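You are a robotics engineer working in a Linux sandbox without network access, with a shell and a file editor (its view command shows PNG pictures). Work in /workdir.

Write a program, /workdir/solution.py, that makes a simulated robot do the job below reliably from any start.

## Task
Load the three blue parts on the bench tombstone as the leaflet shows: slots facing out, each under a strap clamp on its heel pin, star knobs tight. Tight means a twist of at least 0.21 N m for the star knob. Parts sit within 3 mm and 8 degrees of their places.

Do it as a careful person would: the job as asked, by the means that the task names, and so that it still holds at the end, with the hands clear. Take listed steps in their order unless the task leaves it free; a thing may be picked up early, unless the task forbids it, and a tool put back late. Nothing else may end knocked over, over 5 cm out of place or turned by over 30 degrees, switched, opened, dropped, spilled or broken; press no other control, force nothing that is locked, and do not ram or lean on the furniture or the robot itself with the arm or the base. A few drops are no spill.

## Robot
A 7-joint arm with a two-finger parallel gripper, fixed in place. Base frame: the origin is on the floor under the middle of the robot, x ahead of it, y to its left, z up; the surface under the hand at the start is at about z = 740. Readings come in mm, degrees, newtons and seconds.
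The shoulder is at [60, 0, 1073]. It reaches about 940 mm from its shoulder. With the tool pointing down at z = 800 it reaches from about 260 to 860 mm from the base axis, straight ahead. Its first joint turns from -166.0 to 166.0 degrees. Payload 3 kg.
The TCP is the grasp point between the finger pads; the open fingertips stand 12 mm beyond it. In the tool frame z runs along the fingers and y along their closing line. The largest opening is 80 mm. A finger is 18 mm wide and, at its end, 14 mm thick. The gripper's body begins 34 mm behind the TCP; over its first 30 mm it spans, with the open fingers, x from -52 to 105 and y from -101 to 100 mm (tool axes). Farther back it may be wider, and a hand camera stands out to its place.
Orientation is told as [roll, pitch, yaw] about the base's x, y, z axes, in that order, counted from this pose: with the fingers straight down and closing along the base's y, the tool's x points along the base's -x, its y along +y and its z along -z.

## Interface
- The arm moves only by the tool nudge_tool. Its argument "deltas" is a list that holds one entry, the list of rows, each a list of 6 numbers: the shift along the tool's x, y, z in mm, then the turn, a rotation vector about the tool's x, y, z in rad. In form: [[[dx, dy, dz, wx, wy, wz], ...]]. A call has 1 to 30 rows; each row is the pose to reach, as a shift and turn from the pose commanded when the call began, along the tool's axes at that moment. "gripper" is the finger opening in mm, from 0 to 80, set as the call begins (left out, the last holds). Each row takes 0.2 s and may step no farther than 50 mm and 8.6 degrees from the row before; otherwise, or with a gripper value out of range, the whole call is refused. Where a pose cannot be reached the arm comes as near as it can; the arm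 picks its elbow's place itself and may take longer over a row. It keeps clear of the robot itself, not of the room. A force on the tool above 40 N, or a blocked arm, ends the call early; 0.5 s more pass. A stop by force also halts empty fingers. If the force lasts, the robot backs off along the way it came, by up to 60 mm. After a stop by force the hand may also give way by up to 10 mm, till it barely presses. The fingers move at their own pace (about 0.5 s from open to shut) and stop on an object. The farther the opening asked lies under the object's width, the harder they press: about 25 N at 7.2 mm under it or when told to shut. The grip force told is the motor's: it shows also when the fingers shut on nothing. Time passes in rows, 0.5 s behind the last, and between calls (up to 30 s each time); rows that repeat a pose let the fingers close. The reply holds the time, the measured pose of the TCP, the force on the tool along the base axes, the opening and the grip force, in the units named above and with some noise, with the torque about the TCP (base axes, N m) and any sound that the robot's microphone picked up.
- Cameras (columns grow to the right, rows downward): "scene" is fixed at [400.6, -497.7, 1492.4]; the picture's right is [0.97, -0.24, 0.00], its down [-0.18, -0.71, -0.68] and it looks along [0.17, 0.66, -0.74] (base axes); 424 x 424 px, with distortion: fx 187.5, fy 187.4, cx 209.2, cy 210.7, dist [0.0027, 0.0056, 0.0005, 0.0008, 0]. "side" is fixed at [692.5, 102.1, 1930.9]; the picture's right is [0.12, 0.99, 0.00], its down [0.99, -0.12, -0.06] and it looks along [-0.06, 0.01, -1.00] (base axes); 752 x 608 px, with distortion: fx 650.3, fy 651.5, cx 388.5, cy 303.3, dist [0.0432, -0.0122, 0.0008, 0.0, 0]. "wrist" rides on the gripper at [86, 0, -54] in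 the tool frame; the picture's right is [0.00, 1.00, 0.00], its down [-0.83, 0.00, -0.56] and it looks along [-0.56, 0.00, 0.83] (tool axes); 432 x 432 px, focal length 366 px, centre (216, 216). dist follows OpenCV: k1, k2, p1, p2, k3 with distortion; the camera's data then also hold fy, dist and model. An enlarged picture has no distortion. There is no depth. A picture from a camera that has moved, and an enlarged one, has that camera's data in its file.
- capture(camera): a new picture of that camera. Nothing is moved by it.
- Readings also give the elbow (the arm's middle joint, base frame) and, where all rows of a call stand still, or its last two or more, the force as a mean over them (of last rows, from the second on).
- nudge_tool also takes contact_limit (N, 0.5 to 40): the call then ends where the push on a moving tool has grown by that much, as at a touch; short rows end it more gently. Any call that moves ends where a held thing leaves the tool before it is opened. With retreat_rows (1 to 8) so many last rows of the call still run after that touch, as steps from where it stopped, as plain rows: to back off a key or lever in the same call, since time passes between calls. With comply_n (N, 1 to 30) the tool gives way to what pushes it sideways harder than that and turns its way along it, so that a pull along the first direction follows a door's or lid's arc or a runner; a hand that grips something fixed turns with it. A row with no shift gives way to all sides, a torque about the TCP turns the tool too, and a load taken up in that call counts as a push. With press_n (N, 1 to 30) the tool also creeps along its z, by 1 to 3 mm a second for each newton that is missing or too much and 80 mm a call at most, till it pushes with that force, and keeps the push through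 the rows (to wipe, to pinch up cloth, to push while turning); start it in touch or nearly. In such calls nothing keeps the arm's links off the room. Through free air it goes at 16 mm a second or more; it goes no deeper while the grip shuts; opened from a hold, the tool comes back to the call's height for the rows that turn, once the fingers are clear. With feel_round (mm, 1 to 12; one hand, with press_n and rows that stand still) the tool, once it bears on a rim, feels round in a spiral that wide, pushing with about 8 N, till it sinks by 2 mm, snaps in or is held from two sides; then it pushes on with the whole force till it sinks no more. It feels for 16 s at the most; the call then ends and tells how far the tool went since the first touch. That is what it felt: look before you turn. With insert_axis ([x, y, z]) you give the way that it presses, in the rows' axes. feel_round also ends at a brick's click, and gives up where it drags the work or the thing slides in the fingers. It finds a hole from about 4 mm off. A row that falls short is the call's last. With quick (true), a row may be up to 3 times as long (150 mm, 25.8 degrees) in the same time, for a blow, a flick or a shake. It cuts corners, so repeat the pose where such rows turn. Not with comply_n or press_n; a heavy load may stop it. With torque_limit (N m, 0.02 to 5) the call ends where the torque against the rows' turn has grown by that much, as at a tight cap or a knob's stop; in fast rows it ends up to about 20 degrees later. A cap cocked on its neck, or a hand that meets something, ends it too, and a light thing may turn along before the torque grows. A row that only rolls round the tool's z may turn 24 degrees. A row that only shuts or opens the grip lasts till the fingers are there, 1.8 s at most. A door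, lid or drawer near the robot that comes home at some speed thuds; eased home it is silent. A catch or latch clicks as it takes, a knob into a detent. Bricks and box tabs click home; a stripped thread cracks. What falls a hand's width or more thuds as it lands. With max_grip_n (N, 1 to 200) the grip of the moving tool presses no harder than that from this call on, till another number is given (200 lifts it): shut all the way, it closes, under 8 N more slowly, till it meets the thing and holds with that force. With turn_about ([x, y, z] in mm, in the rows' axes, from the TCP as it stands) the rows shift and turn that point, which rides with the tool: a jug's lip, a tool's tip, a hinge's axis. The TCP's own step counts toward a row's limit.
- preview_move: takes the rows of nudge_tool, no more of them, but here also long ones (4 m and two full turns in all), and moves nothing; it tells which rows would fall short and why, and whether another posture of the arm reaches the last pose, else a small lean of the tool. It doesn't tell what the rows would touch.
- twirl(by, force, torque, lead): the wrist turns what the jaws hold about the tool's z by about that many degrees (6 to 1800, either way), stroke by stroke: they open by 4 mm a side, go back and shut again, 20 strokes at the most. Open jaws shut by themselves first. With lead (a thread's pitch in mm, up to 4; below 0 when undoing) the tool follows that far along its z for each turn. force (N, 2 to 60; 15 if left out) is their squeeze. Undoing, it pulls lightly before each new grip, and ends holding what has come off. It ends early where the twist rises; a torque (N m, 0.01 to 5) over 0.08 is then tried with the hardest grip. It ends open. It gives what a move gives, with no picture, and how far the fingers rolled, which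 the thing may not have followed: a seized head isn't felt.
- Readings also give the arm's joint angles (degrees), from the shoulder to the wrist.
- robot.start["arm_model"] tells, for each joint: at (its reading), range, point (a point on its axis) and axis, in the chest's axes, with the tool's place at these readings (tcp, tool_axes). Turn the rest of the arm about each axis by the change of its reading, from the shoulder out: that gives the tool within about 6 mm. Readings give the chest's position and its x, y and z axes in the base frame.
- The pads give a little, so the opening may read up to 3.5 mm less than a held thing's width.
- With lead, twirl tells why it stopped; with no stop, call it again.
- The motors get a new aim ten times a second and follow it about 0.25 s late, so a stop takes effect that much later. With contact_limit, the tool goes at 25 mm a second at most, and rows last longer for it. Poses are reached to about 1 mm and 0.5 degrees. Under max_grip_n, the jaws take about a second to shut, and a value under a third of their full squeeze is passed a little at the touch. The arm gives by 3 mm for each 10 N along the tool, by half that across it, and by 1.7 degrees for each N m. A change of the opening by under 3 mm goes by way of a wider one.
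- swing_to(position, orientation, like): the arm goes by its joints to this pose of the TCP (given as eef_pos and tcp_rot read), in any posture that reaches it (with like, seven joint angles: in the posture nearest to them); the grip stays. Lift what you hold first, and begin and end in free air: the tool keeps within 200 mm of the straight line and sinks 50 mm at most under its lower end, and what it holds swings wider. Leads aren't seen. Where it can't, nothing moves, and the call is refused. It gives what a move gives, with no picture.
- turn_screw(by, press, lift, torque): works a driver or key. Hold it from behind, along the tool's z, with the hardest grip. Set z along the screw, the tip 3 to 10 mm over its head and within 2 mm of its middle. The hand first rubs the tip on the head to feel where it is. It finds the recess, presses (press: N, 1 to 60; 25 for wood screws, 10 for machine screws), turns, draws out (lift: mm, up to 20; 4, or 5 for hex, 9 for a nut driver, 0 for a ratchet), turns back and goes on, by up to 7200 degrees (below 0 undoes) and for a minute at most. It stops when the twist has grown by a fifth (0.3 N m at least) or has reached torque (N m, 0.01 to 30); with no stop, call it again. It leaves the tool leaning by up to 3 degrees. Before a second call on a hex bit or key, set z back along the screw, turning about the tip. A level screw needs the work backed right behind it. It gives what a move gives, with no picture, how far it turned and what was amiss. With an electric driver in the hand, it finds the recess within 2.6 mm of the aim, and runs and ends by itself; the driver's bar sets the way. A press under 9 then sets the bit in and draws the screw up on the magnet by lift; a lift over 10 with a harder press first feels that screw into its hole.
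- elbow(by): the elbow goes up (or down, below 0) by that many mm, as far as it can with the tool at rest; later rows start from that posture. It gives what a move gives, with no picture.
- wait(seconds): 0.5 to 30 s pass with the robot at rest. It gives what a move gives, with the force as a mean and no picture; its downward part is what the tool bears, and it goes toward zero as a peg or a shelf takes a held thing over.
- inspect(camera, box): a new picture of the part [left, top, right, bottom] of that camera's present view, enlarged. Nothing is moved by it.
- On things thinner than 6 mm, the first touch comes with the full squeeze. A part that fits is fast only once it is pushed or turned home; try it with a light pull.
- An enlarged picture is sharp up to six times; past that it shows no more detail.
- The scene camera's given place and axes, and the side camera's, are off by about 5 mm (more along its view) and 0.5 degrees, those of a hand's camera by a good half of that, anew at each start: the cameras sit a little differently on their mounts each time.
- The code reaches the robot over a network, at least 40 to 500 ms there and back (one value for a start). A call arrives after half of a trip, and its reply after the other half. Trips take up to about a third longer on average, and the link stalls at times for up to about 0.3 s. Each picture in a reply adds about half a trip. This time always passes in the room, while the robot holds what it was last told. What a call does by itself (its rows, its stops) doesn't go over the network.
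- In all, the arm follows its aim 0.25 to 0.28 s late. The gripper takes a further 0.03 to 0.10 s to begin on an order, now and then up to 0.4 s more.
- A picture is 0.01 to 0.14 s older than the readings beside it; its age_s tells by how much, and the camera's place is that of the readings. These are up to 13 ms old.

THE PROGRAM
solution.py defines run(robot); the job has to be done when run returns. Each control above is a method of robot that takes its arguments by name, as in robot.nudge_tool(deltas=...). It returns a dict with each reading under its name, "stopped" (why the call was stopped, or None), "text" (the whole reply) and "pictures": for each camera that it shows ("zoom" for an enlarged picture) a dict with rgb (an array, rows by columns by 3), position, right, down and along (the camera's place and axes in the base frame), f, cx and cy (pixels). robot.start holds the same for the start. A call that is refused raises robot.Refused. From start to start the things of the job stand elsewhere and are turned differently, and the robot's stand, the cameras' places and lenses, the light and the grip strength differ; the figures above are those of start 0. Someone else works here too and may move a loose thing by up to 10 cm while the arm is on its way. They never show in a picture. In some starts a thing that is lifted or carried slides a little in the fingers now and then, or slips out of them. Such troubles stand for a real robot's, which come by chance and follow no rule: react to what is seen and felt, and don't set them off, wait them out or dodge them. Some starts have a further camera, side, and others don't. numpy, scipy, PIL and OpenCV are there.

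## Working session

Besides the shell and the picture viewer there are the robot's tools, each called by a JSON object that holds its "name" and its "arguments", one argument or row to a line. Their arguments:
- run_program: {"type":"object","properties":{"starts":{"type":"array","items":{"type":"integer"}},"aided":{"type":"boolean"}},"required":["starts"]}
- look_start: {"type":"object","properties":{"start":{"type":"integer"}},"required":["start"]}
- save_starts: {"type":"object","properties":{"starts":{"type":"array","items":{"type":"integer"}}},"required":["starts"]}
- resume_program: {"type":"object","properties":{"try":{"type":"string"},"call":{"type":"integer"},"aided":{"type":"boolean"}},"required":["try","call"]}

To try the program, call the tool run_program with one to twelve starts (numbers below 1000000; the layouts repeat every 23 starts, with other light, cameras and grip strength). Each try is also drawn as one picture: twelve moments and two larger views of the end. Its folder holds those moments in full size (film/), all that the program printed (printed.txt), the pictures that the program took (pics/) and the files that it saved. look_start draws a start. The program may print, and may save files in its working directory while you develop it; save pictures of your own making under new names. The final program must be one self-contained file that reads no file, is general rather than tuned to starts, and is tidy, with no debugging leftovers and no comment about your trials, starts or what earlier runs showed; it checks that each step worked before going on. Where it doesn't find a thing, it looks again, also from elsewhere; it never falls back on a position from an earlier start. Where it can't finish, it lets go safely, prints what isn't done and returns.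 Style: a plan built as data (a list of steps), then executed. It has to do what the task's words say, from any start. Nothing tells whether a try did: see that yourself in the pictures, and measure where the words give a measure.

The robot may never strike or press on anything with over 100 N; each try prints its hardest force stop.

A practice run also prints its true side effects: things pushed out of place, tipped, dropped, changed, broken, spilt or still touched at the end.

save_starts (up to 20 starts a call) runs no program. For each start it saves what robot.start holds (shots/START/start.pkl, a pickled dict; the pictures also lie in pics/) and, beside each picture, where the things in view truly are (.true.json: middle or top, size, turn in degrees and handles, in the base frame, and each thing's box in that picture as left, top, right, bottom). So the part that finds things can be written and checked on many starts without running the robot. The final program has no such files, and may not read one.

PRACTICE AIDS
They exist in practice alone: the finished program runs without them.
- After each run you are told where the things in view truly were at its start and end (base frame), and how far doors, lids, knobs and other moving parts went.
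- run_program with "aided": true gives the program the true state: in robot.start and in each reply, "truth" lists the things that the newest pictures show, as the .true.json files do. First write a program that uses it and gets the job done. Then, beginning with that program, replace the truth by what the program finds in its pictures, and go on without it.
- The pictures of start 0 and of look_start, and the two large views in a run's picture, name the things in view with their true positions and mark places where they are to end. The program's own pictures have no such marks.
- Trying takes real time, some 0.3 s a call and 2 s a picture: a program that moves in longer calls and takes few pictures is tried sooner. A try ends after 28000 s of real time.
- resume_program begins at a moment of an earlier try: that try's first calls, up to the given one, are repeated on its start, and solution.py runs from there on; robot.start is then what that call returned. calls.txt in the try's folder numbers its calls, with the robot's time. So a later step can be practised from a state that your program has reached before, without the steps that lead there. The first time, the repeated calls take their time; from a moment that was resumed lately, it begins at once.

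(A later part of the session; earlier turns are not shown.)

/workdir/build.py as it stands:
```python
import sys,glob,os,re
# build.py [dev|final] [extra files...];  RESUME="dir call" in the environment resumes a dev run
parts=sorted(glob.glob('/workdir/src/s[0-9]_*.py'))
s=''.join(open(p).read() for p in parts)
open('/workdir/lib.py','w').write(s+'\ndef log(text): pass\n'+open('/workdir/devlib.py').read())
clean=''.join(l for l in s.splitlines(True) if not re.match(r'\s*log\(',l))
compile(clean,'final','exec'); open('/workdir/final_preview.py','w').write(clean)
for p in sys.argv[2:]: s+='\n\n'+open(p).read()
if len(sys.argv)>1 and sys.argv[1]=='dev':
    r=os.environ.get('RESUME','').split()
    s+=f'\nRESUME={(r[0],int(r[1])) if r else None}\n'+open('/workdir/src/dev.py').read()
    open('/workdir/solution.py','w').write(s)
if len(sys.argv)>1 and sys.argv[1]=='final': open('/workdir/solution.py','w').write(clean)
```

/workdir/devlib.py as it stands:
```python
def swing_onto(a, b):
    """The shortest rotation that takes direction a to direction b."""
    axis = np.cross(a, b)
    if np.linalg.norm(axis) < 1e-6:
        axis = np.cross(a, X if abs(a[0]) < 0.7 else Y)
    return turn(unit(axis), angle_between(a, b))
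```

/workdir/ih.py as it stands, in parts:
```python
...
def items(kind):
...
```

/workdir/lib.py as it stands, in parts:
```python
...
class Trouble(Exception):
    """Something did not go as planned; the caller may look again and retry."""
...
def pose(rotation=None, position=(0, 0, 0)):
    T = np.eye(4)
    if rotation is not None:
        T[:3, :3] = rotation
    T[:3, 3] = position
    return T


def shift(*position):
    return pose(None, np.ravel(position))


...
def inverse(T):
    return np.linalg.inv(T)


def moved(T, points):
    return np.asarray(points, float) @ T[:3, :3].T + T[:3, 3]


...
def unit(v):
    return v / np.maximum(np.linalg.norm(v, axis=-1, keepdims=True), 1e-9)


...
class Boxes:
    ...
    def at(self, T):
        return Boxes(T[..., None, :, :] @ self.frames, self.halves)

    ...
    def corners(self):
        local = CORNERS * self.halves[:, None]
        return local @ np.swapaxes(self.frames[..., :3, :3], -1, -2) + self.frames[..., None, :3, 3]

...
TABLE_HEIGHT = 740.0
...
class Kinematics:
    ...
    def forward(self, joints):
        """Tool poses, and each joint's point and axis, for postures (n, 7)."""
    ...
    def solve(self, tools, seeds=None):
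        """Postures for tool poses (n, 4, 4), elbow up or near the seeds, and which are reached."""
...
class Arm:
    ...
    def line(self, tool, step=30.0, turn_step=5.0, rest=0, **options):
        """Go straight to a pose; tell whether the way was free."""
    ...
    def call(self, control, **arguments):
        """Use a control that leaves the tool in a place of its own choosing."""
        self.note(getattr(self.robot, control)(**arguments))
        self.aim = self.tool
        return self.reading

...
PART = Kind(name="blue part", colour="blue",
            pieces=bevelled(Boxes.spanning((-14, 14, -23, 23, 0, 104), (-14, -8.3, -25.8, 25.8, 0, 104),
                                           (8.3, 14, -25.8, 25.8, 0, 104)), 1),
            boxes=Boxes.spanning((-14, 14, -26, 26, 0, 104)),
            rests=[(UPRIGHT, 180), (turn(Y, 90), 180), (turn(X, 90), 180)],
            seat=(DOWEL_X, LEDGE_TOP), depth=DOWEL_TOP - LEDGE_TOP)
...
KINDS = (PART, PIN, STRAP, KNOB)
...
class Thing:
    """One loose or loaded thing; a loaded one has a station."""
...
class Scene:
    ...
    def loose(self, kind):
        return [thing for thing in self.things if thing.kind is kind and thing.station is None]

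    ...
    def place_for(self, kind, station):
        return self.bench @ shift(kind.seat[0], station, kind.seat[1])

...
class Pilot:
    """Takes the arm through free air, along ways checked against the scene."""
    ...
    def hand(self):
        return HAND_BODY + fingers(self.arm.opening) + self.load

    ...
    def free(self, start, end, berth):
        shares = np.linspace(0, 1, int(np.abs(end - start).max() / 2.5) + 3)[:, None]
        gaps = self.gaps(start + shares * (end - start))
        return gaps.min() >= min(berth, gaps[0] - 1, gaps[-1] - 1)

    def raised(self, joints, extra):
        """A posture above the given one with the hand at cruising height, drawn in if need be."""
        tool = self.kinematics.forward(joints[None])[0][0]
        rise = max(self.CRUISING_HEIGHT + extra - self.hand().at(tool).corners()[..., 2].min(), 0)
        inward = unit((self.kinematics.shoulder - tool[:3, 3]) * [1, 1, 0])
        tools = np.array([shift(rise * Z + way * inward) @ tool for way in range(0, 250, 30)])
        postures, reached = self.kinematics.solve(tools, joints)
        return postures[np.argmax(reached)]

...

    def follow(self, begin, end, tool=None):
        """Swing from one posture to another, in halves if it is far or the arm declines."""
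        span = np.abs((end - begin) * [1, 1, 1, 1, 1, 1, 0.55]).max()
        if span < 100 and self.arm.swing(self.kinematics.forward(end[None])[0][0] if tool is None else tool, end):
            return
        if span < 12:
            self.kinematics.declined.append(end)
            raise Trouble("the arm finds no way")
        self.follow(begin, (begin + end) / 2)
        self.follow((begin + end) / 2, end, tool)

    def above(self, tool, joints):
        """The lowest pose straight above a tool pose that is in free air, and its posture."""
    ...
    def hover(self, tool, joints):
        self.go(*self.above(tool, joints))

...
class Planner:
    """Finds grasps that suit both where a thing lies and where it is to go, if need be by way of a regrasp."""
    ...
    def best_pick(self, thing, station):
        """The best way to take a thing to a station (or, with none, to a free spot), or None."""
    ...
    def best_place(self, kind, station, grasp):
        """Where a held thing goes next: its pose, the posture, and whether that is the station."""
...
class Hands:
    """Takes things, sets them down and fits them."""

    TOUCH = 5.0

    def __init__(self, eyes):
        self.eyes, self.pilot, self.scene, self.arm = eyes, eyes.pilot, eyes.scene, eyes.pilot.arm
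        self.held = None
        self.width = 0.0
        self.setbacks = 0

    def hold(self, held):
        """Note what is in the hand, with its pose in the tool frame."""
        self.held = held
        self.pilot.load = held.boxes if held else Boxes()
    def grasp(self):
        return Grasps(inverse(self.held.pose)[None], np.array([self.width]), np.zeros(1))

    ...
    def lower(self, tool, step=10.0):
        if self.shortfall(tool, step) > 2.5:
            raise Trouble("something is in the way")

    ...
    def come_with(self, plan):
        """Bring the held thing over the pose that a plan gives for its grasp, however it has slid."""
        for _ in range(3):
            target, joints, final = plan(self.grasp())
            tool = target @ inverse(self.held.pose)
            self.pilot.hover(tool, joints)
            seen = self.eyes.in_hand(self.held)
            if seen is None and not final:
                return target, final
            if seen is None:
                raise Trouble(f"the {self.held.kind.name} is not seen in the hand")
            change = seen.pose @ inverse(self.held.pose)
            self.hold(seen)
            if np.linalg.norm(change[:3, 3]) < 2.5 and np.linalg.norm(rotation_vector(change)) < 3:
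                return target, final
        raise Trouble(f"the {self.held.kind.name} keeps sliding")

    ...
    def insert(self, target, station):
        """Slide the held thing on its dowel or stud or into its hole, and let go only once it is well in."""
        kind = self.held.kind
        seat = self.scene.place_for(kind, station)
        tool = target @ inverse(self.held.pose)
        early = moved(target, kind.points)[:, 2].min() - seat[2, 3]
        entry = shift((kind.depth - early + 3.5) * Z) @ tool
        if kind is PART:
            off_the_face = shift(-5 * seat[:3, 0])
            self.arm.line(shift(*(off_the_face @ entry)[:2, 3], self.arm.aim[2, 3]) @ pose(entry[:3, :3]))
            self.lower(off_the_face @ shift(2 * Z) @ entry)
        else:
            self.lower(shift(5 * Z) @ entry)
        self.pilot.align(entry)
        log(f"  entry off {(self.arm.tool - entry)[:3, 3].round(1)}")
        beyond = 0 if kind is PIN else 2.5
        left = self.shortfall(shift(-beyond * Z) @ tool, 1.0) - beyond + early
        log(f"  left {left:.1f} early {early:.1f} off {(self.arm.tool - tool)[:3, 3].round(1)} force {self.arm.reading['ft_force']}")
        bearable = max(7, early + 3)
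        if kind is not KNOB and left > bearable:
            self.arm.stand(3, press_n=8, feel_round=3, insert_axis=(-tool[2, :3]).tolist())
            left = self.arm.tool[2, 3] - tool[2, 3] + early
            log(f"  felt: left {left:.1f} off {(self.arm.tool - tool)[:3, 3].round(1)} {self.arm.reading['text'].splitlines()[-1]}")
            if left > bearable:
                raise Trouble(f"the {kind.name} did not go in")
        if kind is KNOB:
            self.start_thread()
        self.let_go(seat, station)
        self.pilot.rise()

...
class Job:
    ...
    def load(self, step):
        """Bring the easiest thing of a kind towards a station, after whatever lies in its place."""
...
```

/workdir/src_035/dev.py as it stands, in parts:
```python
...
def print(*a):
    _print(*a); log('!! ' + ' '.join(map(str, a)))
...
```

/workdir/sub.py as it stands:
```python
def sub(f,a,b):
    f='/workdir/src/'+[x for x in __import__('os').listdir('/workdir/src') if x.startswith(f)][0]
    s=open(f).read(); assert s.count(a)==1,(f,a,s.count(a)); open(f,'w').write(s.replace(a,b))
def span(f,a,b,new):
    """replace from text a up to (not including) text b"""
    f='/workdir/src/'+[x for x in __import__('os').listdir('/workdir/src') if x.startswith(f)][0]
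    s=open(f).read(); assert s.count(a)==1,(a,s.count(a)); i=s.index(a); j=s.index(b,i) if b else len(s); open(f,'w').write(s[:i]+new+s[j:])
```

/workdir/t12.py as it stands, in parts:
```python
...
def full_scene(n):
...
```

```bash
cd /workdir && cat src/s6_planner.py
```

```text
# ---------------------------------------------------------------- choosing grasps

@dataclass
class Grasps:
    """Tool poses in a thing's frame, with the thing's width between the fingers and a cost."""
    frames: np.ndarray
    widths: np.ndarray
    costs: np.ndarray

    def __getitem__(self, index):
        return Grasps(self.frames[index], self.widths[index], self.costs[index])

    @staticmethod
    def around(kind, *holds):
        """From rows of (closing axis, width, points with a cost each, how far the tool may stay back from them)."""
        rows = []
        for axis, width, points, backs in holds:
            first = X if axis[2] else Z
            for closing in (axis, -axis):
                for lean in np.arange(0, 360, 7.5):
                    along = moved(turn(axis, lean), first)
                    rotation = np.c_[np.cross(closing, along), closing, along]
                    rows += [(pose(rotation, point - back * along), width, 0.06 * back + cost)
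                             for *point, cost in points for back in backs]
        grasps = Grasps(*(np.array(column) for column in zip(*rows)))
        return grasps[HAND_BODY.at(grasps.frames).gaps(kind.boxes).min(1) > 4]


@dataclass
class Handling:
    """How a kind of thing can be held, and how it can be set down to be taken anew."""
    grasps: Grasps
    symmetries: np.ndarray
    stagings: list      # (way to lie, tilt that it may be let go with)


def part_handling():
    points = [(0, 0, 52 + z, 0.15 * (abs(z) > 40)) for z in (-43, -34, -22, 0, 22, 34, 43)]
    rests = [rest for rest, _ in PART.rests] + [turn(Y, -90), turn(X, -90), turn(X, 180)]
    return Handling(grasps=Grasps.around(PART, (Y, 52, points, (0, 4)), (X, 28, points, (0, 10))),
                    symmetries=np.array([UPRIGHT, shift(0, 0, 104) @ turn(X, 180)]),
                    stagings=[(rest, 0) for rest in rests])


def pin_handling():
    head = (Y, 17.8, [(0, 0, 25, 0), (0, 0, 20, 0.5)], (0, 4.5, 7))
    off_middle = (Y, 17.8, [(x, 0, z, cost) for x in (-7.5, 7.5) for z, cost in ((27, 0.8), (32, 1.2))], (0,))
    lengthwise = (Z, 34, [(0, 0, 17, 1)], (5,))
    return Handling(grasps=Grasps.around(PIN, head, off_middle, lengthwise),
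                    symmetries=np.array([turn(Z, angle) for angle in range(0, 360, 10)]),
                    stagings=[(rest, 0) for rest, _ in PIN.rests] + [(turn(Y, 90), 25)])


def strap_handling():
    flanks = [(x, 0, 8, 0) for x in (-10, 2, 16, 30)] + [(-24, 0, 6, 0.5)]
    return Handling(grasps=Grasps.around(STRAP, (Y, 26, flanks, (0, 6.5, 9.5)), (Z, 15, flanks[:4], (0, 4))),
                    symmetries=UPRIGHT[None],
                    stagings=[(rest, 0) for rest, _ in STRAP.rests] + [(UPRIGHT, 15), (UPRIGHT, -15)])


def knob_handling():
    across = [(moved(turn(Z, angle), Y), width, [(0, 0, 15.5, cost), (0, 0, 4.5, cost + 0.5)], (0, 3))
              for angle, width, cost in ((0, 32, 0.3), (15, 31, 0), (30, 32, 0.3), (45, 31, 0))]
    lengthwise = (Z, 21, [(0, 0, 10.5, 1)], (0, 4))
    tilted = [(turn(Y, lying) @ turn(Z, roll), tilt) for lying, tilt in ((0, 23), (90, 16)) for roll in (-15, -45)]
    return Handling(grasps=Grasps.around(KNOB, *across, lengthwise),
                    symmetries=np.array([turn(Z, angle) for angle in range(0, 360, 60)]),
                    stagings=[(rest, 0) for rest, _ in KNOB.rests[:4]] + tilted)


@dataclass
class Pick:
    """One way to take a thing."""
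    thing: Thing
    pose: np.ndarray    # the thing's pose, or a twin of it by symmetry
    grasp: Grasps       # one grasp, in that pose's frame
    tool: np.ndarray
    joints: np.ndarray
    opening: float
    cost: float


class Planner:
    """Finds grasps that suit both where a thing lies and where it is to go, if need be by way of a regrasp."""

    # The hand may come askew to a thing that is hemmed in; shutting the fingers then turns it straight.
    APPROACHES = ([(UPRIGHT, 5.0, 0.0), (UPRIGHT, 2.5, 0.8)]
                  + [(turn(axis, angle), 7.0, 3.0) for axis in (Z, X) for angle in (-12, 12)])
    RELEASE_GAP = 4.0
    REGRASP_COST = 3.0
    NO_WAY_ON_COST = 20.0

    def __init__(self, kinematics, scene):
        self.kinematics, self.scene = kinematics, scene
        self.handling = {PART: part_handling(), PIN: pin_handling(), STRAP: strap_handling(), KNOB: knob_handling()}
        self.failed_picks = []

    def rate(self, kind, poses, grasps, obstacles, gap, skew=UPRIGHT):
        """The cost of each grasp on a thing at each pose (infinite if it can't be), and the postures."""
        tools = poses[:, None] @ grasps.frames @ skew
        lean = angle_between(tools[..., :3, 2], -Z)
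        lever = np.cross((poses @ np.r_[kind.middle, 1])[:, None, :3] - tools[..., :3, 3], Z)
        costs = grasps.costs + (lean / 45) ** 2 + 0.02 * np.abs(np.sum(lever * tools[..., :3, 1], -1))
        costs[(lean > 75) | (np.abs(tools[..., 2, 1]) > 0.4)] = np.inf
        postures = np.zeros(costs.shape + (7,))
        for width in np.unique(grasps.widths):
            hand = HAND_BODY.grown(2.5) + fingers(width + 2 * gap)
            chosen = np.isfinite(costs) & (grasps.widths == width)
            above = hand.at(tools[chosen]).corners()[..., 2].min((1, 2)) > TABLE_HEIGHT + 1
            costs[chosen] += np.where(above, 0, np.inf)
            chosen &= np.isfinite(costs)
            room = hand.at(tools[chosen]).gaps(obstacles, 8).min(1)
            costs[chosen] += np.where(room > 1, 0.03 * (8 - room) ** 2, np.inf)
        chosen = np.isfinite(costs)
        if chosen.any():
            joints, reached = self.kinematics.solve(tools[chosen])
            reached &= self.kinematics.solve(shift(50 * Z) @ tools[chosen], joints)[1]
            room = self.kinematics.link_gaps(joints, obstacles + TABLE.at(self.scene.bench))
            strain = self.kinematics.strain(joints) + 0.1 * np.maximum(20 - room, 0)
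            costs[chosen] += np.where(reached & (room > 4), strain, np.inf)
            postures[chosen] = joints
        return costs, postures

    def rate_places(self, kind, station, grasps, without=None, margin=0.0):
        """The poses of a thing at a station, and the costs and postures of each grasp there."""
        poses = self.scene.place_for(kind, station) @ self.handling[kind].symmetries
        if kind is PIN:
            # Where the fingertips would meet the block, the pin is left to slide the last of its way.
            poses = np.concatenate([shift(early * Z) @ poses for early in (2, 7)])
        obstacles = self.scene.obstacles(without, table=False).grown(margin)
        costs, postures = self.rate(kind, poses, grasps, obstacles, self.RELEASE_GAP)
        costs += 0.2 * (poses[:, 2:3, 3] - poses[:, 2, 3].min()) * (kind is PIN)
        if kind is KNOB:
            # It is turned about the tool's axis, and the last joint needs room for that.
            costs[:, angle_between(grasps.frames[:, :3, 2], -Z) > 5] = np.inf
            costs += 0.02 * np.maximum(postures[..., 6] - self.kinematics.low[6] - 70, 0)
        return poses, costs, postures

    def free_spot(self, without):
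        """A place on the table with room all round, away from the edges and at an easy reach."""
        local = np.array([(x, y, 0) for x in range(-300, 200, 20) for y in range(-520, 530, 20)])
        spots = moved(self.scene.bench, local) * [1, 1, 0] + TABLE_HEIGHT * Z
        room = self.scene.obstacles(without, table=False).distances(spots + 20 * Z)
        edge = np.min(TABLE.halves[0, :2] - np.abs(local - TABLE.frames[0, :3, 3])[:, :2], 1)
        reach = np.linalg.norm((spots - self.kinematics.shoulder)[:, :2], axis=1)
        strain = np.maximum(np.abs(reach - 530) - 50, 0)
        return spots[np.argmax(np.minimum(room, 160) + 0.5 * np.minimum(edge, 170) - 0.4 * strain)]

    def rate_stagings(self, kind, station, grasps, without=None, height=0.0):
        """Poses to set a thing down in, and the cost of each grasp there with the way on to the station."""
        handling, spot = self.handling[kind], self.free_spot(without)
        obstacles = self.scene.obstacles(without, table=False)
        if station is not None:
            last = self.rate_places(kind, station, handling.grasps, without)[1].min(0)
            fitting, last = handling.grasps[np.isfinite(last)], last[np.isfinite(last)]
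        poses, onward = [], []
        for rest, tilt in handling.stagings:
            yaws = [turn(Z, yaw) for yaw in range(0, 360, 30)]
            poses += [kind.resting(yaw @ turn(Y, tilt) @ rest, spot) for yaw in yaws]
            costs = np.full(len(yaws), self.NO_WAY_ON_COST + angle_between(rest[:3, 2], Z) / 10)
            if station is not None and len(last):
                lying = np.array([kind.resting(yaw @ rest, spot) for yaw in yaws])
                costs = np.minimum(costs, (self.rate(kind, lying, fitting, obstacles, 5)[0] + last).min(1))
            onward.append(costs + self.REGRASP_COST + abs(tilt) / 10 + 0.3 * (rest[2, 2] < 0.9))
        poses = shift(height * Z) @ np.array(poses)
        costs, postures = self.rate(kind, poses, grasps, obstacles, self.RELEASE_GAP)
        return poses, costs + np.concatenate(onward)[:, None] + height / 2, postures

    def picks(self, thing, obstacles):
        """For each grasp, the best way to take a thing with it, or None."""
        handling = self.handling[thing.kind]
        poses = thing.pose @ handling.symmetries
        picks = [None] * len(handling.grasps.costs)
        for skew, gap, extra in self.APPROACHES:
            if extra > 1 and any(pick and pick.cost < 2.5 for pick in picks):
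                break
            costs, postures = self.rate(thing.kind, poses, handling.grasps, obstacles, gap, skew)
            for failed in self.failed_picks:
                apart = inverse(failed) @ poses[:, None] @ handling.grasps.frames @ skew
                costs += 1.5 * ((np.linalg.norm(apart[..., :3, 3], axis=-1) < 10) & (np.trace(apart, 0, -2, -1) > 3.92))
            for index in np.flatnonzero(np.isfinite(costs.min(0))):
                variant = np.argmin(costs[:, index])
                cost, grasp = costs[variant, index] + extra, handling.grasps[[index]]
                if picks[index] is None or cost < picks[index].cost:
                    picks[index] = Pick(thing, poses[variant], grasp, poses[variant] @ grasp.frames[0] @ skew,
                                        postures[variant, index], grasp.widths[0] + 2 * gap, cost)
        return picks

    def best_pick(self, thing, station):
        """The best way to take a thing to a station (or, with none, to a free spot), or None."""
        picks = self.picks(thing, self.scene.obstacles(thing, table=False))
        grasps = self.handling[thing.kind].grasps[[pick is not None for pick in picks]]
        picks = [pick for pick in picks if pick]
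        if not picks:
            return None
        costs = np.array([pick.cost for pick in picks])
        onward = np.full(len(picks), np.inf)
        if station is not None:
            onward = self.rate_places(thing.kind, station, grasps, thing)[1].min(0)
        if (costs + onward).min() > costs.min() + self.REGRASP_COST + 1:
            onward = np.minimum(onward, self.rate_stagings(thing.kind, station, grasps, thing)[1].min(0))
        best = picks[np.argmin(costs + onward)]
        best.cost = (costs + onward).min()
        return best if np.isfinite(best.cost) else None

    def best_place(self, kind, station, grasp):
        """Where a held thing goes next: its pose, the posture, and whether that is the station."""
        options = []
        if station is not None:
            options.append((*self.rate_places(kind, station, grasp, margin=-1.5), True))
        for height, bearable in ((0, self.REGRASP_COST + 2), (4, self.NO_WAY_ON_COST), (12, 1000)):
            if all(option[1].min() > bearable for option in options):
                options.append((*self.rate_stagings(kind, station, grasp, height=height), False))
        poses, costs, postures, final = min(options, key=lambda option: option[1].min())
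        if not np.isfinite(costs.min()):
            raise Trouble(f"no place to set the {kind.name} down as it is held")
        best = np.argmin(costs[:, 0])
        return poses[best], postures[best, 0], final

    def is_free(self, thing, obstacles):
        """Whether a thing can be taken straight and with the hand about upright."""
        handling = self.handling[thing.kind]
        lean = angle_between((thing.pose @ handling.grasps.frames)[:, :3, 2], -Z)
        plain = handling.grasps[lean < 25]
        return np.isfinite(self.rate(thing.kind, thing.pose @ handling.symmetries, plain, obstacles, 5)[0]).any()

    def best_drag(self, thing):
        """A short way to drag a thing free, by its middle or else by its near end, or None."""
        obstacles = self.scene.obstacles(thing, table=False)
        top = thing.points[thing.points[:, 2] > thing.top - 0.5]
        middle = np.r_[thing.middle[:2], thing.top]
        nearest = top[np.argmin(np.linalg.norm(top - self.kinematics.shoulder, axis=1))]
        for spot, margin in ((middle, 0), (middle, -3), (nearest + 8 * unit(middle - nearest), 0)):
            drag = self.drag_by(thing, spot, obstacles.grown(margin))
            if drag:
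                return drag
        return None

    def presses(self, thing, spot, obstacles):
        """The ways to press the shut fingertips on a spot of a thing: flat, or leaning on one edge."""
        ways = [(0, -7), (0, 0), (0, 7)] + [(lean, -9 * np.sign(lean)) for lean in (-25, -15, -7, 7, 15, 25, 40, 52)]
        tools, costs = [], []
        for (lean, aside), yaw in product(ways, range(0, 360, 10)):
            frame = pose(self.scene.bench[:3, :3], spot) @ turn(Z, yaw) @ turn(Y, lean) @ DOWN
            tools.append(frame @ shift(-aside, 0, -FINGERTIP))
            costs.append(0.05 * abs(aside))
        presses = Grasps(inverse(thing.pose) @ np.array(tools), np.zeros(len(tools)), np.array(costs))
        return presses[np.isfinite(self.rate(thing.kind, thing.pose[None], presses, obstacles, 0)[0][0])]

    def drag_by(self, thing, spot, obstacles):
        """The shortest drag by a spot that frees a thing: first tool pose, its posture and last pose; or None."""
        presses, middle = self.presses(thing, spot, obstacles), thing.middle
        if not len(presses.costs):
            return None
        room = min(thing.boxes.gaps(obstacles).min() - 0.5, 3)
        twists = (0,) if thing.kind is KNOB else (0, -20, 20, -35, 35, -50, 50)
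        for length, twist, bearing in product((25, 50, 75, 100, 130, 160, 200, 240), twists, range(0, 360, 10)):
            way = moved(turn(Z, bearing), length * X)
            path = np.array([shift(middle + share * way) @ turn(Z, share * twist) @ shift(-middle) @ thing.pose
                             for share in np.linspace(0, 1, 4 + length // 20)])
            if thing.kind.boxes.at(path).gaps(obstacles, 5).min() < room:
                continue
            if not self.is_free(Thing(thing.kind, path[-1]), obstacles.grown(4)):
                continue
            costs, postures = self.rate(thing.kind, path, presses, obstacles, 0)
            costs = np.where(np.abs(np.diff(postures, axis=0)).max((0, 2)) < 45, costs.max(0), np.inf)
            if np.isfinite(costs.min()):
                best = np.argmin(costs)
                return path[0] @ presses.frames[best], postures[0, best], path[-1] @ presses.frames[best]
        return None
```

```bash
cd /workdir && grep -n "def in_hand" -A48 src/s7_eyes.py; grep -n "def obstacles" -B2 -A22 src/s4_scene.py; grep -n "def line" -A32 src/s2*.py; grep -n "def swing" -A22 src/s2*.py
```

```text
94:    def in_hand(self, held):
95-        """A held thing (its pose in the tool frame) as it really sits between the fingers, or None."""
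96-        tool = self.pilot.arm.tool
97-        thing = Thing(held.kind, tool @ held.pose)
98-        view = self.camera.take(thing.middle, 2 * thing.kind.radius + 30)
99-        screens = self.scene.screens(thing.kind.colour)
100-        # Beyond the fingers, faces are seen at a glancing angle and shine too much to show their colour.
101-        screens.before += Boxes.spanning((-120, -18, -60, 60, -40, 120)).at(tool)
102-        hidden = not in_sight(thing, [view], screens)
103-        firm = fit(thing, [view], screens, (2, 1.5, 1), np.array([0.7, 0.3, 0.3, 0.3, 0.7, 0.5]), tool[:3, :3])
104-        slid = self.slide(thing, view, screens, tool)
105-        log("\n".join(f"  {name} {share:.2f} {((fitted.middle - thing.middle) @ tool[:3, :3]).round(2)} {(rotation_vector(fitted.pose @ inverse(thing.pose)) @ tool[:3, :3]).round(1)}" for name, (fitted, share) in (("firm", firm), ("slid", slid))))
106-        fitted, share = slid if slid[1] > firm[1] + (0.3 if hidden or thing.kind is PIN else 0.1) else firm
107-        if hidden and share < 0.55:
108-            log("  in hand: not in sight")
109-            return held
110-        return Thing(held.kind, inverse(tool) @ fitted.pose) if share > 0.3 else None
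111-
112-    @staticmethod
113-    def slide(thing, view, screens, tool):
114-        """The best fit of a held thing that has sunk or swung between the pads; the farther, the less likely."""
115-        fits = []
116-        for sunk, swung in product((0, 4, 9), (0, -8, 8, -17, 17)):
117-            guess = Thing(thing.kind, shift(-sunk * Z) @ tool @ turn(Y, swung) @ inverse(tool) @ thing.pose)
118-            reaches = (4, 3, 2, 1.5, 1) if sunk or swung else (12, 9, 6, 4, 3, 2, 1.5, 1)
119-            fitted, share = fit(guess, [view], screens, reaches, np.array([5, 0.3, 5, 0.5, 8, 1]), tool[:3, :3])
120-            change = inverse(tool) @ fitted.pose @ inverse(thing.pose) @ tool
121-            way = np.linalg.norm(change[:3, 3]) + 0.5 * np.linalg.norm(rotation_vector(change))
122-            fits.append((fitted, share - 0.012 * min(way, 20)))
123-        return max(fits, key=lambda result: result[1])
124-
125-    def inspect(self):
126-        """Look at all that is loaded; what is not as it should be counts as loose or lost again."""
127-        views = [self.look((15, 0, 140), 380, slant, 330) for slant in ((0.7, 0.4), (0.7, -0.4), (0, 0), (-0.45, 0))]
128-        for kind, station in product(KINDS, STATIONS):
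129-            thing, strap = self.scene.loaded(kind, station), self.scene.loaded(STRAP, station)
130-            if thing is None or kind is PIN and strap:
131-                continue
132-            screens = self.scene.screens(kind.colour, thing)
133-            fitted, share = self.refit(thing, views, screens)
134-            if kind is PART and slot_evidence(fitted, views, screens) < -0.3:
135-                fitted.pose = fitted.pose @ turn(Z, 180)
136-            off = inverse(self.scene.place_for(kind, station)) @ fitted.pose
137-            log(f"  {kind.name} {station} {share:.2f} {off[:3, 3].round(1)} {heading(off[:3, 0]):.1f}")
138-            askew = np.linalg.norm(off[:2, 3]) > 3 or off[2, 3] > 4 or np.linalg.norm(rotation_vector(off)) > 5
139-            if share < 0.35:
140-                self.scene.things.remove(thing)
141-            elif askew and kind in (PART, STRAP) and not self.scene.loaded(KNOB, station):
142-                thing.pose, thing.station = fitted.pose, None
217-        self.doubts = {}    # for each kind, spots where the last search saw its colour but could not make out a thing
218-
219:    def obstacles(self, *without, table=True):
220-        boxes = self.leaflet
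221-        if self.bench is not None:
222-            boxes += (FIXTURE + DOWELS + STUDS + PEGS + SCREW_HEADS + (TABLE if table else Boxes())).at(self.bench)
223-        return sum((thing.boxes for thing in self.things if thing not in without), boxes)
224-
225-    def loose(self, kind):
226-        return [thing for thing in self.things if thing.kind is kind and thing.station is None]
227-
228-    def missing(self, kind):
229-        return sum(thing.kind is kind for thing in self.things) < len(STATIONS)
230-
231-    def is_complete(self):
232-        return not any(self.missing(kind) for kind in KINDS)
233-
234-    def near(self, point, radius):
235-        """The loose things within a radius of a point, the nearest first."""
236-        apart = {thing: np.linalg.norm(thing.middle - point) for thing in self.things if thing.station is None}
237-        return sorted((thing for thing in apart if apart[thing] < radius), key=apart.get)
238-
239-    def loaded(self, kind, station):
240-        return next((thing for thing in self.things if thing.kind is kind and thing.station == station), None)
241-
121:    def line(self, tool, step=30.0, turn_step=5.0, rest=0, **options):
122-        """Go straight to a pose; tell whether the way was free."""
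123-        while True:
124-            way = inverse(self.aim) @ tool
125-            whole = np.r_[way[:3, 3], np.radians(rotation_vector(way))]
126-            count = int(max(np.linalg.norm(whole[:3]) / step, np.linalg.norm(whole[3:]) / np.radians(turn_step))) + 1
127-            now = min(count, 30 - rest)
128-            rows = [(whole * min(k + 1, now) / count).tolist() for k in range(now + rest)]
129-            self.note(self.robot.nudge_tool(deltas=[rows], **options))
130-            self.aim = between(self.aim, tool, now / count)
131-            if self.stopped or distance(self.aim, self.tool) > 8:
132-                self.aim = self.tool
133-                return False
134-            if now == count:
135-                return True
136-
137-    def grip(self, opening):
138-        self.line(self.aim, rest=2, gripper=float(np.clip(opening, 0, FULL_OPENING)))
139-
140-    def call(self, control, **arguments):
141-        """Use a control that leaves the tool in a place of its own choosing."""
142-        self.note(getattr(self.robot, control)(**arguments))
143-        self.aim = self.tool
144-        return self.reading
145-
146-    def stand(self, rows=3, **options):
147-        return self.call("nudge_tool", deltas=[[[0.0] * 6] * rows], **options)
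148-
149-
150-def looking_at(point, range_, yaw, slant):
151-    """The tool pose whose camera sees a point from that far, slanted from straight above."""
152-    tool = turn(Z, yaw) @ turn(Y, CAMERA_PITCH - slant) @ DOWN
153-    camera = tool @ CAMERA_MOUNT
107:    def swing(self, tool, joints=None):
108-        """Go through free air by the joints, which lands more exactly than a nudge; tell whether it could."""
109-        angles = Rotation.from_matrix(tool[:3, :3] @ DOWN[:3, :3]).as_euler("xyz", degrees=True)
110-        like = self.joints if joints is None else joints
111-        try:
112-            self.note(self.robot.swing_to(position=tool[:3, 3].tolist(), orientation=angles.tolist(),
113-                                          like=like.tolist()))
114-        except self.robot.Refused:
115-            return False
116-        self.aim = self.tool if self.stopped else tool
117-        if self.stopped:
118-            raise Trouble(f"the arm was stopped on its way ({self.stopped})")
119-        return True
120-
121-    def line(self, tool, step=30.0, turn_step=5.0, rest=0, **options):
122-        """Go straight to a pose; tell whether the way was free."""
123-        while True:
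124-            way = inverse(self.aim) @ tool
125-            whole = np.r_[way[:3, 3], np.radians(rotation_vector(way))]
126-            count = int(max(np.linalg.norm(whole[:3]) / step, np.linalg.norm(whole[3:]) / np.radians(turn_step))) + 1
127-            now = min(count, 30 - rest)
128-            rows = [(whole * min(k + 1, now) / count).tolist() for k in range(now + rest)]
129-            self.note(self.robot.nudge_tool(deltas=[rows], **options))
```

```bash
cd /workdir && export OMP_NUM_THREADS=1 OPENBLAS_NUM_THREADS=1 && grep -n "class Boxes" -A40 src/s1*.py | head -70; grep -n "CRUISING\|HOVERING\|\.raised\|\.hover(\|\.above(" src/*.py; cat sub.py
```

```text
91:class Boxes:
92-    """Oriented boxes: frames (..., n, 4, 4) and half sizes (n, 3)."""
93-
94-    def __init__(self, frames=np.zeros((0, 4, 4)), halves=np.zeros((0, 3))):
95-        self.frames, self.halves = frames, halves
96-
97-    @staticmethod
98-    def spanning(*spans):
99-        """Boxes from rows of (x0, x1, y0, y1, z0, z1)."""
100-        spans = np.array(spans, float).reshape(-1, 3, 2)
101-        return Boxes(np.array([shift(s.mean(1)) for s in spans]), np.abs(spans[..., 1] - spans[..., 0]) / 2)
102-
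103-    def __add__(self, other):
104-        return Boxes(np.concatenate([self.frames, other.frames], -3), np.concatenate([self.halves, other.halves]))
105-
106-    def __getitem__(self, index):
107-        return Boxes(self.frames[..., index, :, :], self.halves[index])
108-
109-    def at(self, T):
110-        return Boxes(T[..., None, :, :] @ self.frames, self.halves)
111-
112-    def grown(self, margin):
113-        return Boxes(self.frames, self.halves + margin)
114-
115-    def corners(self):
116-        local = CORNERS * self.halves[:, None]
117-        return local @ np.swapaxes(self.frames[..., :3, :3], -1, -2) + self.frames[..., None, :3, 3]
118-
119-    def distances(self, points):
120-        """From each point to the nearest box."""
121-        result = np.full(points.shape[:-1], np.inf)
122-        for frame, half in zip(self.frames, self.halves):
123-            outside = np.maximum(np.abs((points - frame[:3, 3]) @ frame[:3, :3]) - half, 0)
124-            result = np.minimum(result, np.linalg.norm(outside, axis=-1))
125-        return result
126-
127-    def gaps(self, others, enough=40.0):
128-        """For each box, a lower bound of its distance to the nearest of the others."""
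129-        frames = self.frames.reshape(-1, 4, 4)
130-        halves = np.broadcast_to(self.halves, self.frames.shape[:-2] + (3,)).reshape(-1, 3)
131-        result = np.full(len(frames), float(enough))
src/s5_pilot.py:8:    CRUISING_HEIGHT = TABLE_HEIGHT + 250
src/s5_pilot.py:9:    HOVERING_HEIGHT = TABLE_HEIGHT + 125
src/s5_pilot.py:32:        rise = max(self.CRUISING_HEIGHT + extra - self.hand().at(tool).corners()[..., 2].min(), 0)
src/s5_pilot.py:43:            first, last = self.raised(start, extra), self.raised(joints, extra)
src/s5_pilot.py:44:            routes += [[first], [last], [first, last], [first, self.raised((first + last) / 2, extra + 40), last]]
src/s5_pilot.py:70:        least = max(self.HOVERING_HEIGHT - self.hand().at(tool).corners()[..., 2].min(), 0)
src/s5_pilot.py:78:        self.go(*self.above(tool, joints))
src/s5_pilot.py:87:        return self.arm.line(self.above(self.arm.aim, self.arm.joints)[0], step=15)
src/s8_job.py:37:        self.pilot.hover(tool, joints)
src/s8_job.py:84:            self.pilot.hover(tool, joints)
src/s8_job.py:179:        self.pilot.hover(tools[best], joints[best])
def sub(f,a,b):
    f='/workdir/src/'+[x for x in __import__('os').listdir('/workdir/src') if x.startswith(f)][0]
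    s=open(f).read(); assert s.count(a)==1,(f,a,s.count(a)); open(f,'w').write(s.replace(a,b))
def span(f,a,b,new):
    """replace from text a up to (not including) text b"""
    f='/workdir/src/'+[x for x in __import__('os').listdir('/workdir/src') if x.startswith(f)][0]
    s=open(f).read(); assert s.count(a)==1,(a,s.count(a)); i=s.index(a); j=s.index(b,i) if b else len(s); open(f,'w').write(s[:i]+new+s[j:])
```

```bash
cd /workdir && export OMP_NUM_THREADS=1 OPENBLAS_NUM_THREADS=1 && python3 - <<'E'
from sub import *
sub('s5','''    CRUISING_HEIGHT = TABLE_HEIGHT + 250
    HOVERING_HEIGHT = TABLE_HEIGHT + 125
''','''    HOVERING_HEIGHT = TABLE_HEIGHT + 125
    CARRYING_HEIGHTS = TABLE_HEIGHT + np.array([145, 180, 215])
    CRUISING_HEIGHTS = TABLE_HEIGHT + np.array([250, 320, 390])
''')
span('s5','    def raised(self, joints, extra):','    def follow(','''    def raised(self, joints, height, drawn_in=0):
        """A posture above the given one with the hand at least at a height, drawn in farther if need be."""
        tool = self.kinematics.forward(joints[None])[0][0]
        rise = max(height - self.hand().at(tool).corners()[..., 2].min(), 0)
        inward = unit((self.kinematics.shoulder - tool[:3, 3]) * [1, 1, 0])
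        tools = np.array([shift(rise * Z + way * inward) @ tool for way in range(drawn_in, 250, 30)])
        postures, reached = self.kinematics.solve(tools, joints)
        return postures[np.argmax(reached)]

    def routes(self, start, end):
        """Lists of postures to pass on the way, the lowest first: a load is carried no higher than it must be."""
        yield []
        for height in self.CARRYING_HEIGHTS if len(self.load.halves) else ():
            first, last = self.raised(start, height), self.raised(end, height)
            yield from ([self.raised((start + end) / 2, height, drawn_in)] for drawn_in in (0, 60, 120))
            yield from ([first], [last], [first, last])
        for height in self.CRUISING_HEIGHTS:
            first, last = self.raised(start, height), self.raised(end, height)
            yield from ([first], [last], [first, last], [first, self.raised((first + last) / 2, height + 40), last])

    def go(self, tool, joints):
        """Swing to a tool pose, round or over whatever is in the way."""
        start = self.arm.joints
        for berth in (self.BERTH, self.BERTH / 2):
            for route in self.routes(start, joints):
                legs = list(zip([start] + route, route + [joints]))
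                if all(self.free(*leg, berth) for leg in legs):
                    for leg in legs[:-1]:
                        self.follow(*leg)
                    return self.follow(*legs[-1], tool)
        self.arm.line(shift(40 * Z) @ self.arm.aim, step=5, contact_limit=8)
        self.arm.call("elbow", by=60)
        raise Trouble("no free way")

''')
sub('s8','''            tool = target @ inverse(self.held.pose)
            self.pilot.hover(tool, joints)
            seen =''','''            ahead = self.AHEAD if final and self.held.kind is PART else 0
            self.pilot.hover(shift(-ahead * self.scene.bench[:3, 0]) @ target @ inverse(self.held.pose), joints)
            seen =''')
sub('s8','''    TOUCH = 5.0

''','''    TOUCH = 5.0
    AHEAD = 55.0        # of the tombstone's face, where a part is brought before it is fitted

''')
sub('s8','''            off_the_face = shift(-5 * seat[:3, 0])
            self.arm.line(shift(*(off_the_face @ entry)[:2, 3], self.arm.aim[2, 3]) @ pose(entry[:3, :3]))
            self.lower(off_the_face @ shift(2 * Z) @ entry)
''','''            off_the_face = shift(2 * Z - 5 * seat[:3, 0]) @ entry
            self.lower(shift((self.arm.aim - entry)[2, 3] * Z) @ off_the_face)
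            self.lower(off_the_face)
''')
E
python3 build.py && cat > t62.py <<'E'
"""Dry run of the carries: peak height of the load's bottom, number of legs, least distance to the front edge."""
from t12 import *
import lib
class A:
    def __init__(s,k): s.kinematics=k; s.opening=50; s.joints=None
def carry(arm,S,p,T,q,final):
    a=A(arm.kinematics); a.opening=p.grasp.widths[0]; pl=Pilot(a,S); held=Thing(p.thing.kind,inverse(p.grasp.frames[0])); pl.load=held.boxes
    _,a.joints=pl.above(p.tool,p.joints); legs=[]
    pl.follow=lambda b,e,tool=None: legs.append((b,e))
    ahead=getattr(Hands,'AHEAD',0) if final and held.kind is PART else 0
    t=time.time(); pl.hover(shift(-ahead*S.bench[:3,0])@T@p.grasp.frames[0],q); t=time.time()-t
    Q=np.concatenate([b+np.linspace(0,1,20)[:,None]*(e-b) for b,e in legs]); F=arm.kinematics.forward(Q)[0]
    c=pl.load.at(F).corners(); bot=c[...,2].min((1,2))-740; x=moved(inverse(S.bench),F[:,:3,3])[:,0]
    return f"{held.kind.name[-4:]}{'' if final else '*'} {bot.min():.0f}-{bot.max():.0f}/{len(legs)} x{x.min():.0f} {t:.1f}s",bot.max()
tops={}
for n in map(int,sys.argv[1:]):
    arm,S=full_scene(n); P=Planner(arm.kinematics,S); o=[]
    for kind in KINDS:
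        for st in (0,90,-90):
            for att in range(3):
                picks=[p for p in (P.best_pick(th,st) for th in S.loose(kind)) if p]
                if not picks:
                    th=S.loose(kind)[0]; S.things.remove(th); S.things.append(Thing(kind,S.place_for(kind,st),st)); break
                p=min(picks,key=lambda p:p.cost); S.things.remove(p.thing)
                T,q,final=P.best_place(kind,st,p.grasp); s,top=carry(arm,S,p,T,q,final); o.append(s); tops.setdefault(kind.name,[]).append(top)
                S.things.append(Thing(kind,T,st if final else None))
                if final: break
    print(n,' | '.join(o),flush=True)
print({k:np.percentile(v,[25,50,75,95]).round().tolist() for k,v in tops.items()})
E
nproc; (python3 t62.py 0 1 2 3 > v/a1.txt &  python3 t62.py 4 6 8 12 > v/a2.txt & python3 t62.py 13 17 21 22 > v/a3.txt; wait) 2>&1 | tail; cat v/a1.txt v/a2.txt v/a3.txt
```

```text
1
0 part 128-150/2 x-107 0.1s | part 128-135/1 x-70 0.0s | part 128-240/3 x-70 0.3s |  pin 130-213/1 x-110 0.0s |  pin 130-213/2 x27 0.0s |  pin 130-213/2 x47 0.1s | lamp 130-215/2 x18 0.3s | lamp 130-213/2 x-245 0.1s | lamp 140-215/2 x-146 0.4s | knob 129-216/2 x16 0.1s | knob 129-264/3 x-203 0.5s | knob* 129-132/1 x-200 0.0s | knob 130-216/1 x-200 0.1s
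1 part 128-151/2 x-95 0.1s | part 128-132/1 x-84 0.0s | part* 118-130/1 x-238 0.0s | part 128-130/1 x-240 0.0s |  pin 130-213/2 x-129 0.2s |  pin 130-213/2 x-161 0.1s |  pin 130-213/1 x48 0.0s | lamp 130-215/2 x-51 0.2s | lamp 130-213/2 x-210 0.2s | lamp 130-212/2 x18 0.2s | knob 129-216/2 x16 0.3s | knob 129-251/3 x-133 0.6s
2 part 128-246/3 x-70 0.3s | part 128-180/2 x-70 0.2s | part* 130-138/1 x-240 0.0s | part 128-145/2 x-240 0.1s |  pin 130-213/2 x-158 0.2s |  pin 130-213/1 x47 0.0s |  pin 130-213/1 x47 0.0s | lamp 130-215/2 x-23 0.3s | lamp 130-215/2 x-126 0.2s | lamp 130-212/2 x18 0.2s | knob 129-216/2 x16 0.4s | knob 129-250/2 x16 0.6s | knob* 129-137/1 x-200 0.0s | knob 130-216/1 x-200 0.0s
3 part 128-151/2 x-101 0.1s | part 128-145/2 x-89 0.1s | part* 119-132/1 x-220 0.0s | part 128-145/2 x-220 0.1s |  pin 130-215/2 x-153 0.3s |  pin 130-213/2 x-137 0.3s |  pin 130-213/1 x47 0.0s | lamp 130-215/2 x18 0.2s | lamp 130-212/2 x-194 0.2s | lamp 130-212/2 x19 0.2s | knob 129-216/2 x-167 0.1s | knob 129-250/3 x-39 0.2s | knob 129-216/2 x16 0.0s
{'blue part': [134.0, 145.0, 151.0, 242.0], 'heel pin': [213.0, 213.0, 213.0, 214.0], 'strap clamp': [212.0, 214.0, 215.0, 215.0], 'star knob': [216.0, 216.0, 250.0, 256.0]}
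4 part 128-130/1 x-136 0.0s | part* 130-138/1 x-240 0.0s | part 126-130/1 x-240 0.0s | part* 52-130/1 x-240 0.0s | part 128-130/1 x-240 0.0s |  pin 130-213/1 x46 0.1s |  pin 130-213/1 x46 0.0s |  pin 130-213/2 x47 0.1s | lamp 130-215/2 x-155 0.3s | lamp 130-212/2 x-155 0.1s | knob 129-216/2 x16 0.1s | knob 129-250/3 x16 0.6s
6 part* 130-137/1 x-220 0.0s | part 127-130/1 x-220 0.0s | part* 77-130/1 x-224 0.0s | part 128-130/1 x-220 0.0s | part* 43-130/1 x-217 0.0s | part 128-145/2 x-220 0.1s |  pin 130-215/2 x-137 0.3s |  pin 130-213/2 x-65 0.1s |  pin 130-213/1 x47 0.0s | lamp 130-215/2 x-128 0.4s | lamp 130-215/2 x-16 0.3s | lamp 130-212/2 x-228 0.2s | knob 130-216/1 x-16 0.0s | knob 130-250/2 x16 0.4s | knob 130-216/1 x16 0.0s
8 part 129-145/2 x-96 0.1s | part 129-146/2 x-70 0.0s | part 129-145/2 x-129 0.1s |  pin 130-214/1 x46 0.0s |  pin 130-214/1 x46 0.1s |  pin 130-214/1 x46 0.0s | lamp 130-215/2 x18 0.3s | lamp 130-213/2 x14 0.1s | lamp 130-215/2 x-68 0.3s | knob 129-217/2 x16 0.1s | knob 129-266/3 x-167 0.5s | knob* 129-143/1 x-200 0.0s | knob 130-217/1 x-200 0.0s
12 part 125-130/1 x-148 0.0s | part 129-182/2 x-70 0.2s | part 129-220/3 x-70 0.3s |  pin 130-214/1 x-41 0.0s |  pin 130-215/2 x-85 0.2s |  pin* 130-132/1 x-194 0.0s |  pin 130-215/2 x-189 0.2s | lamp 130-215/2 x-9 0.2s | lamp 130-213/2 x-218 0.1s | knob 129-217/2 x15 0.2s | knob 129-251/3 x16 0.4s | knob* 129-139/1 x-201 0.0s | knob 130-217/1 x-200 0.0s
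{'blue part': [130.0, 130.0, 145.0, 190.0], 'heel pin': [213.0, 214.0, 214.0, 215.0], 'strap clamp': [213.0, 215.0, 215.0, 215.0], 'star knob': [216.0, 217.0, 250.0, 257.0]}
13 part 129-146/2 x-82 0.1s | part 129-133/1 x-70 0.0s | part* 119-145/2 x-223 0.1s | part 125-130/1 x-220 0.0s |  pin 130-214/1 x46 0.0s |  pin 130-214/2 x33 0.1s |  pin 130-209/2 x51 0.1s | lamp 130-213/2 x18 0.3s | lamp 130-213/2 x15 0.1s | lamp 130-213/2 x-202 0.1s | knob 129-217/2 x-40 0.3s | knob 129-250/2 x16 0.6s | knob 129-217/1 x16 0.0s
17 part 128-180/2 x-96 0.3s | part 128-215/2 x-70 0.3s | part* 38-130/1 x-228 0.0s | part 128-145/2 x-220 0.0s |  pin 130-215/2 x-35 0.3s |  pin 130-213/1 x48 0.0s |  pin 130-215/2 x-14 0.3s | lamp 130-215/2 x-144 0.2s | lamp 130-212/2 x18 0.1s | lamp 130-212/1 x17 0.0s | knob 129-216/2 x16 0.3s | knob 129-216/2 x-154 0.2s | knob 129-216/2 x16 0.2s
21 part* 130-155/1 x-160 0.0s | part 127-130/1 x-160 0.0s | part* 94-146/2 x-197 0.1s | part 128-215/3 x-160 0.4s | part* 130-250/3 x-160 0.4s | part 125-130/1 x-160 0.0s |  pin 130-213/1 x46 0.0s |  pin 130-213/2 x2 0.2s |  pin 130-213/2 x-92 0.1s | lamp 130-215/2 x18 0.2s | lamp 130-221/2 x-151 0.3s | lamp 130-212/2 x18 0.3s | knob 129-216/2 x16 0.1s | knob 129-250/2 x16 0.4s | knob 129-216/1 x16 0.1s
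22 part 128-146/2 x-70 0.1s | part* 101-130/1 x-217 0.0s | part 126-130/1 x-220 0.0s | part* 58-130/1 x-217 0.0s | part 128-145/2 x-220 0.1s |  pin 130-213/2 x-153 0.1s |  pin 130-213/2 x-147 0.2s |  pin 90-213/2 x-155 0.1s | lamp 130-212/2 x-255 0.2s | lamp 130-212/2 x15 0.2s | lamp 130-215/2 x-148 0.3s | knob 129-216/2 x16 0.3s | knob 129-250/3 x-96 0.8s | knob* 110-130/1 x-200 0.0s | knob 130-216/1 x-200 0.0s
{'blue part': [130.0, 145.0, 150.0, 218.0], 'heel pin': [213.0, 213.0, 214.0, 215.0], 'strap clamp': [212.0, 213.0, 215.0, 218.0], 'star knob': [216.0, 216.0, 217.0, 250.0]}
```

```bash
cd /workdir && export OMP_NUM_THREADS=1 OPENBLAS_NUM_THREADS=1 && python3 build.py dev
```

```text
(no output)
```

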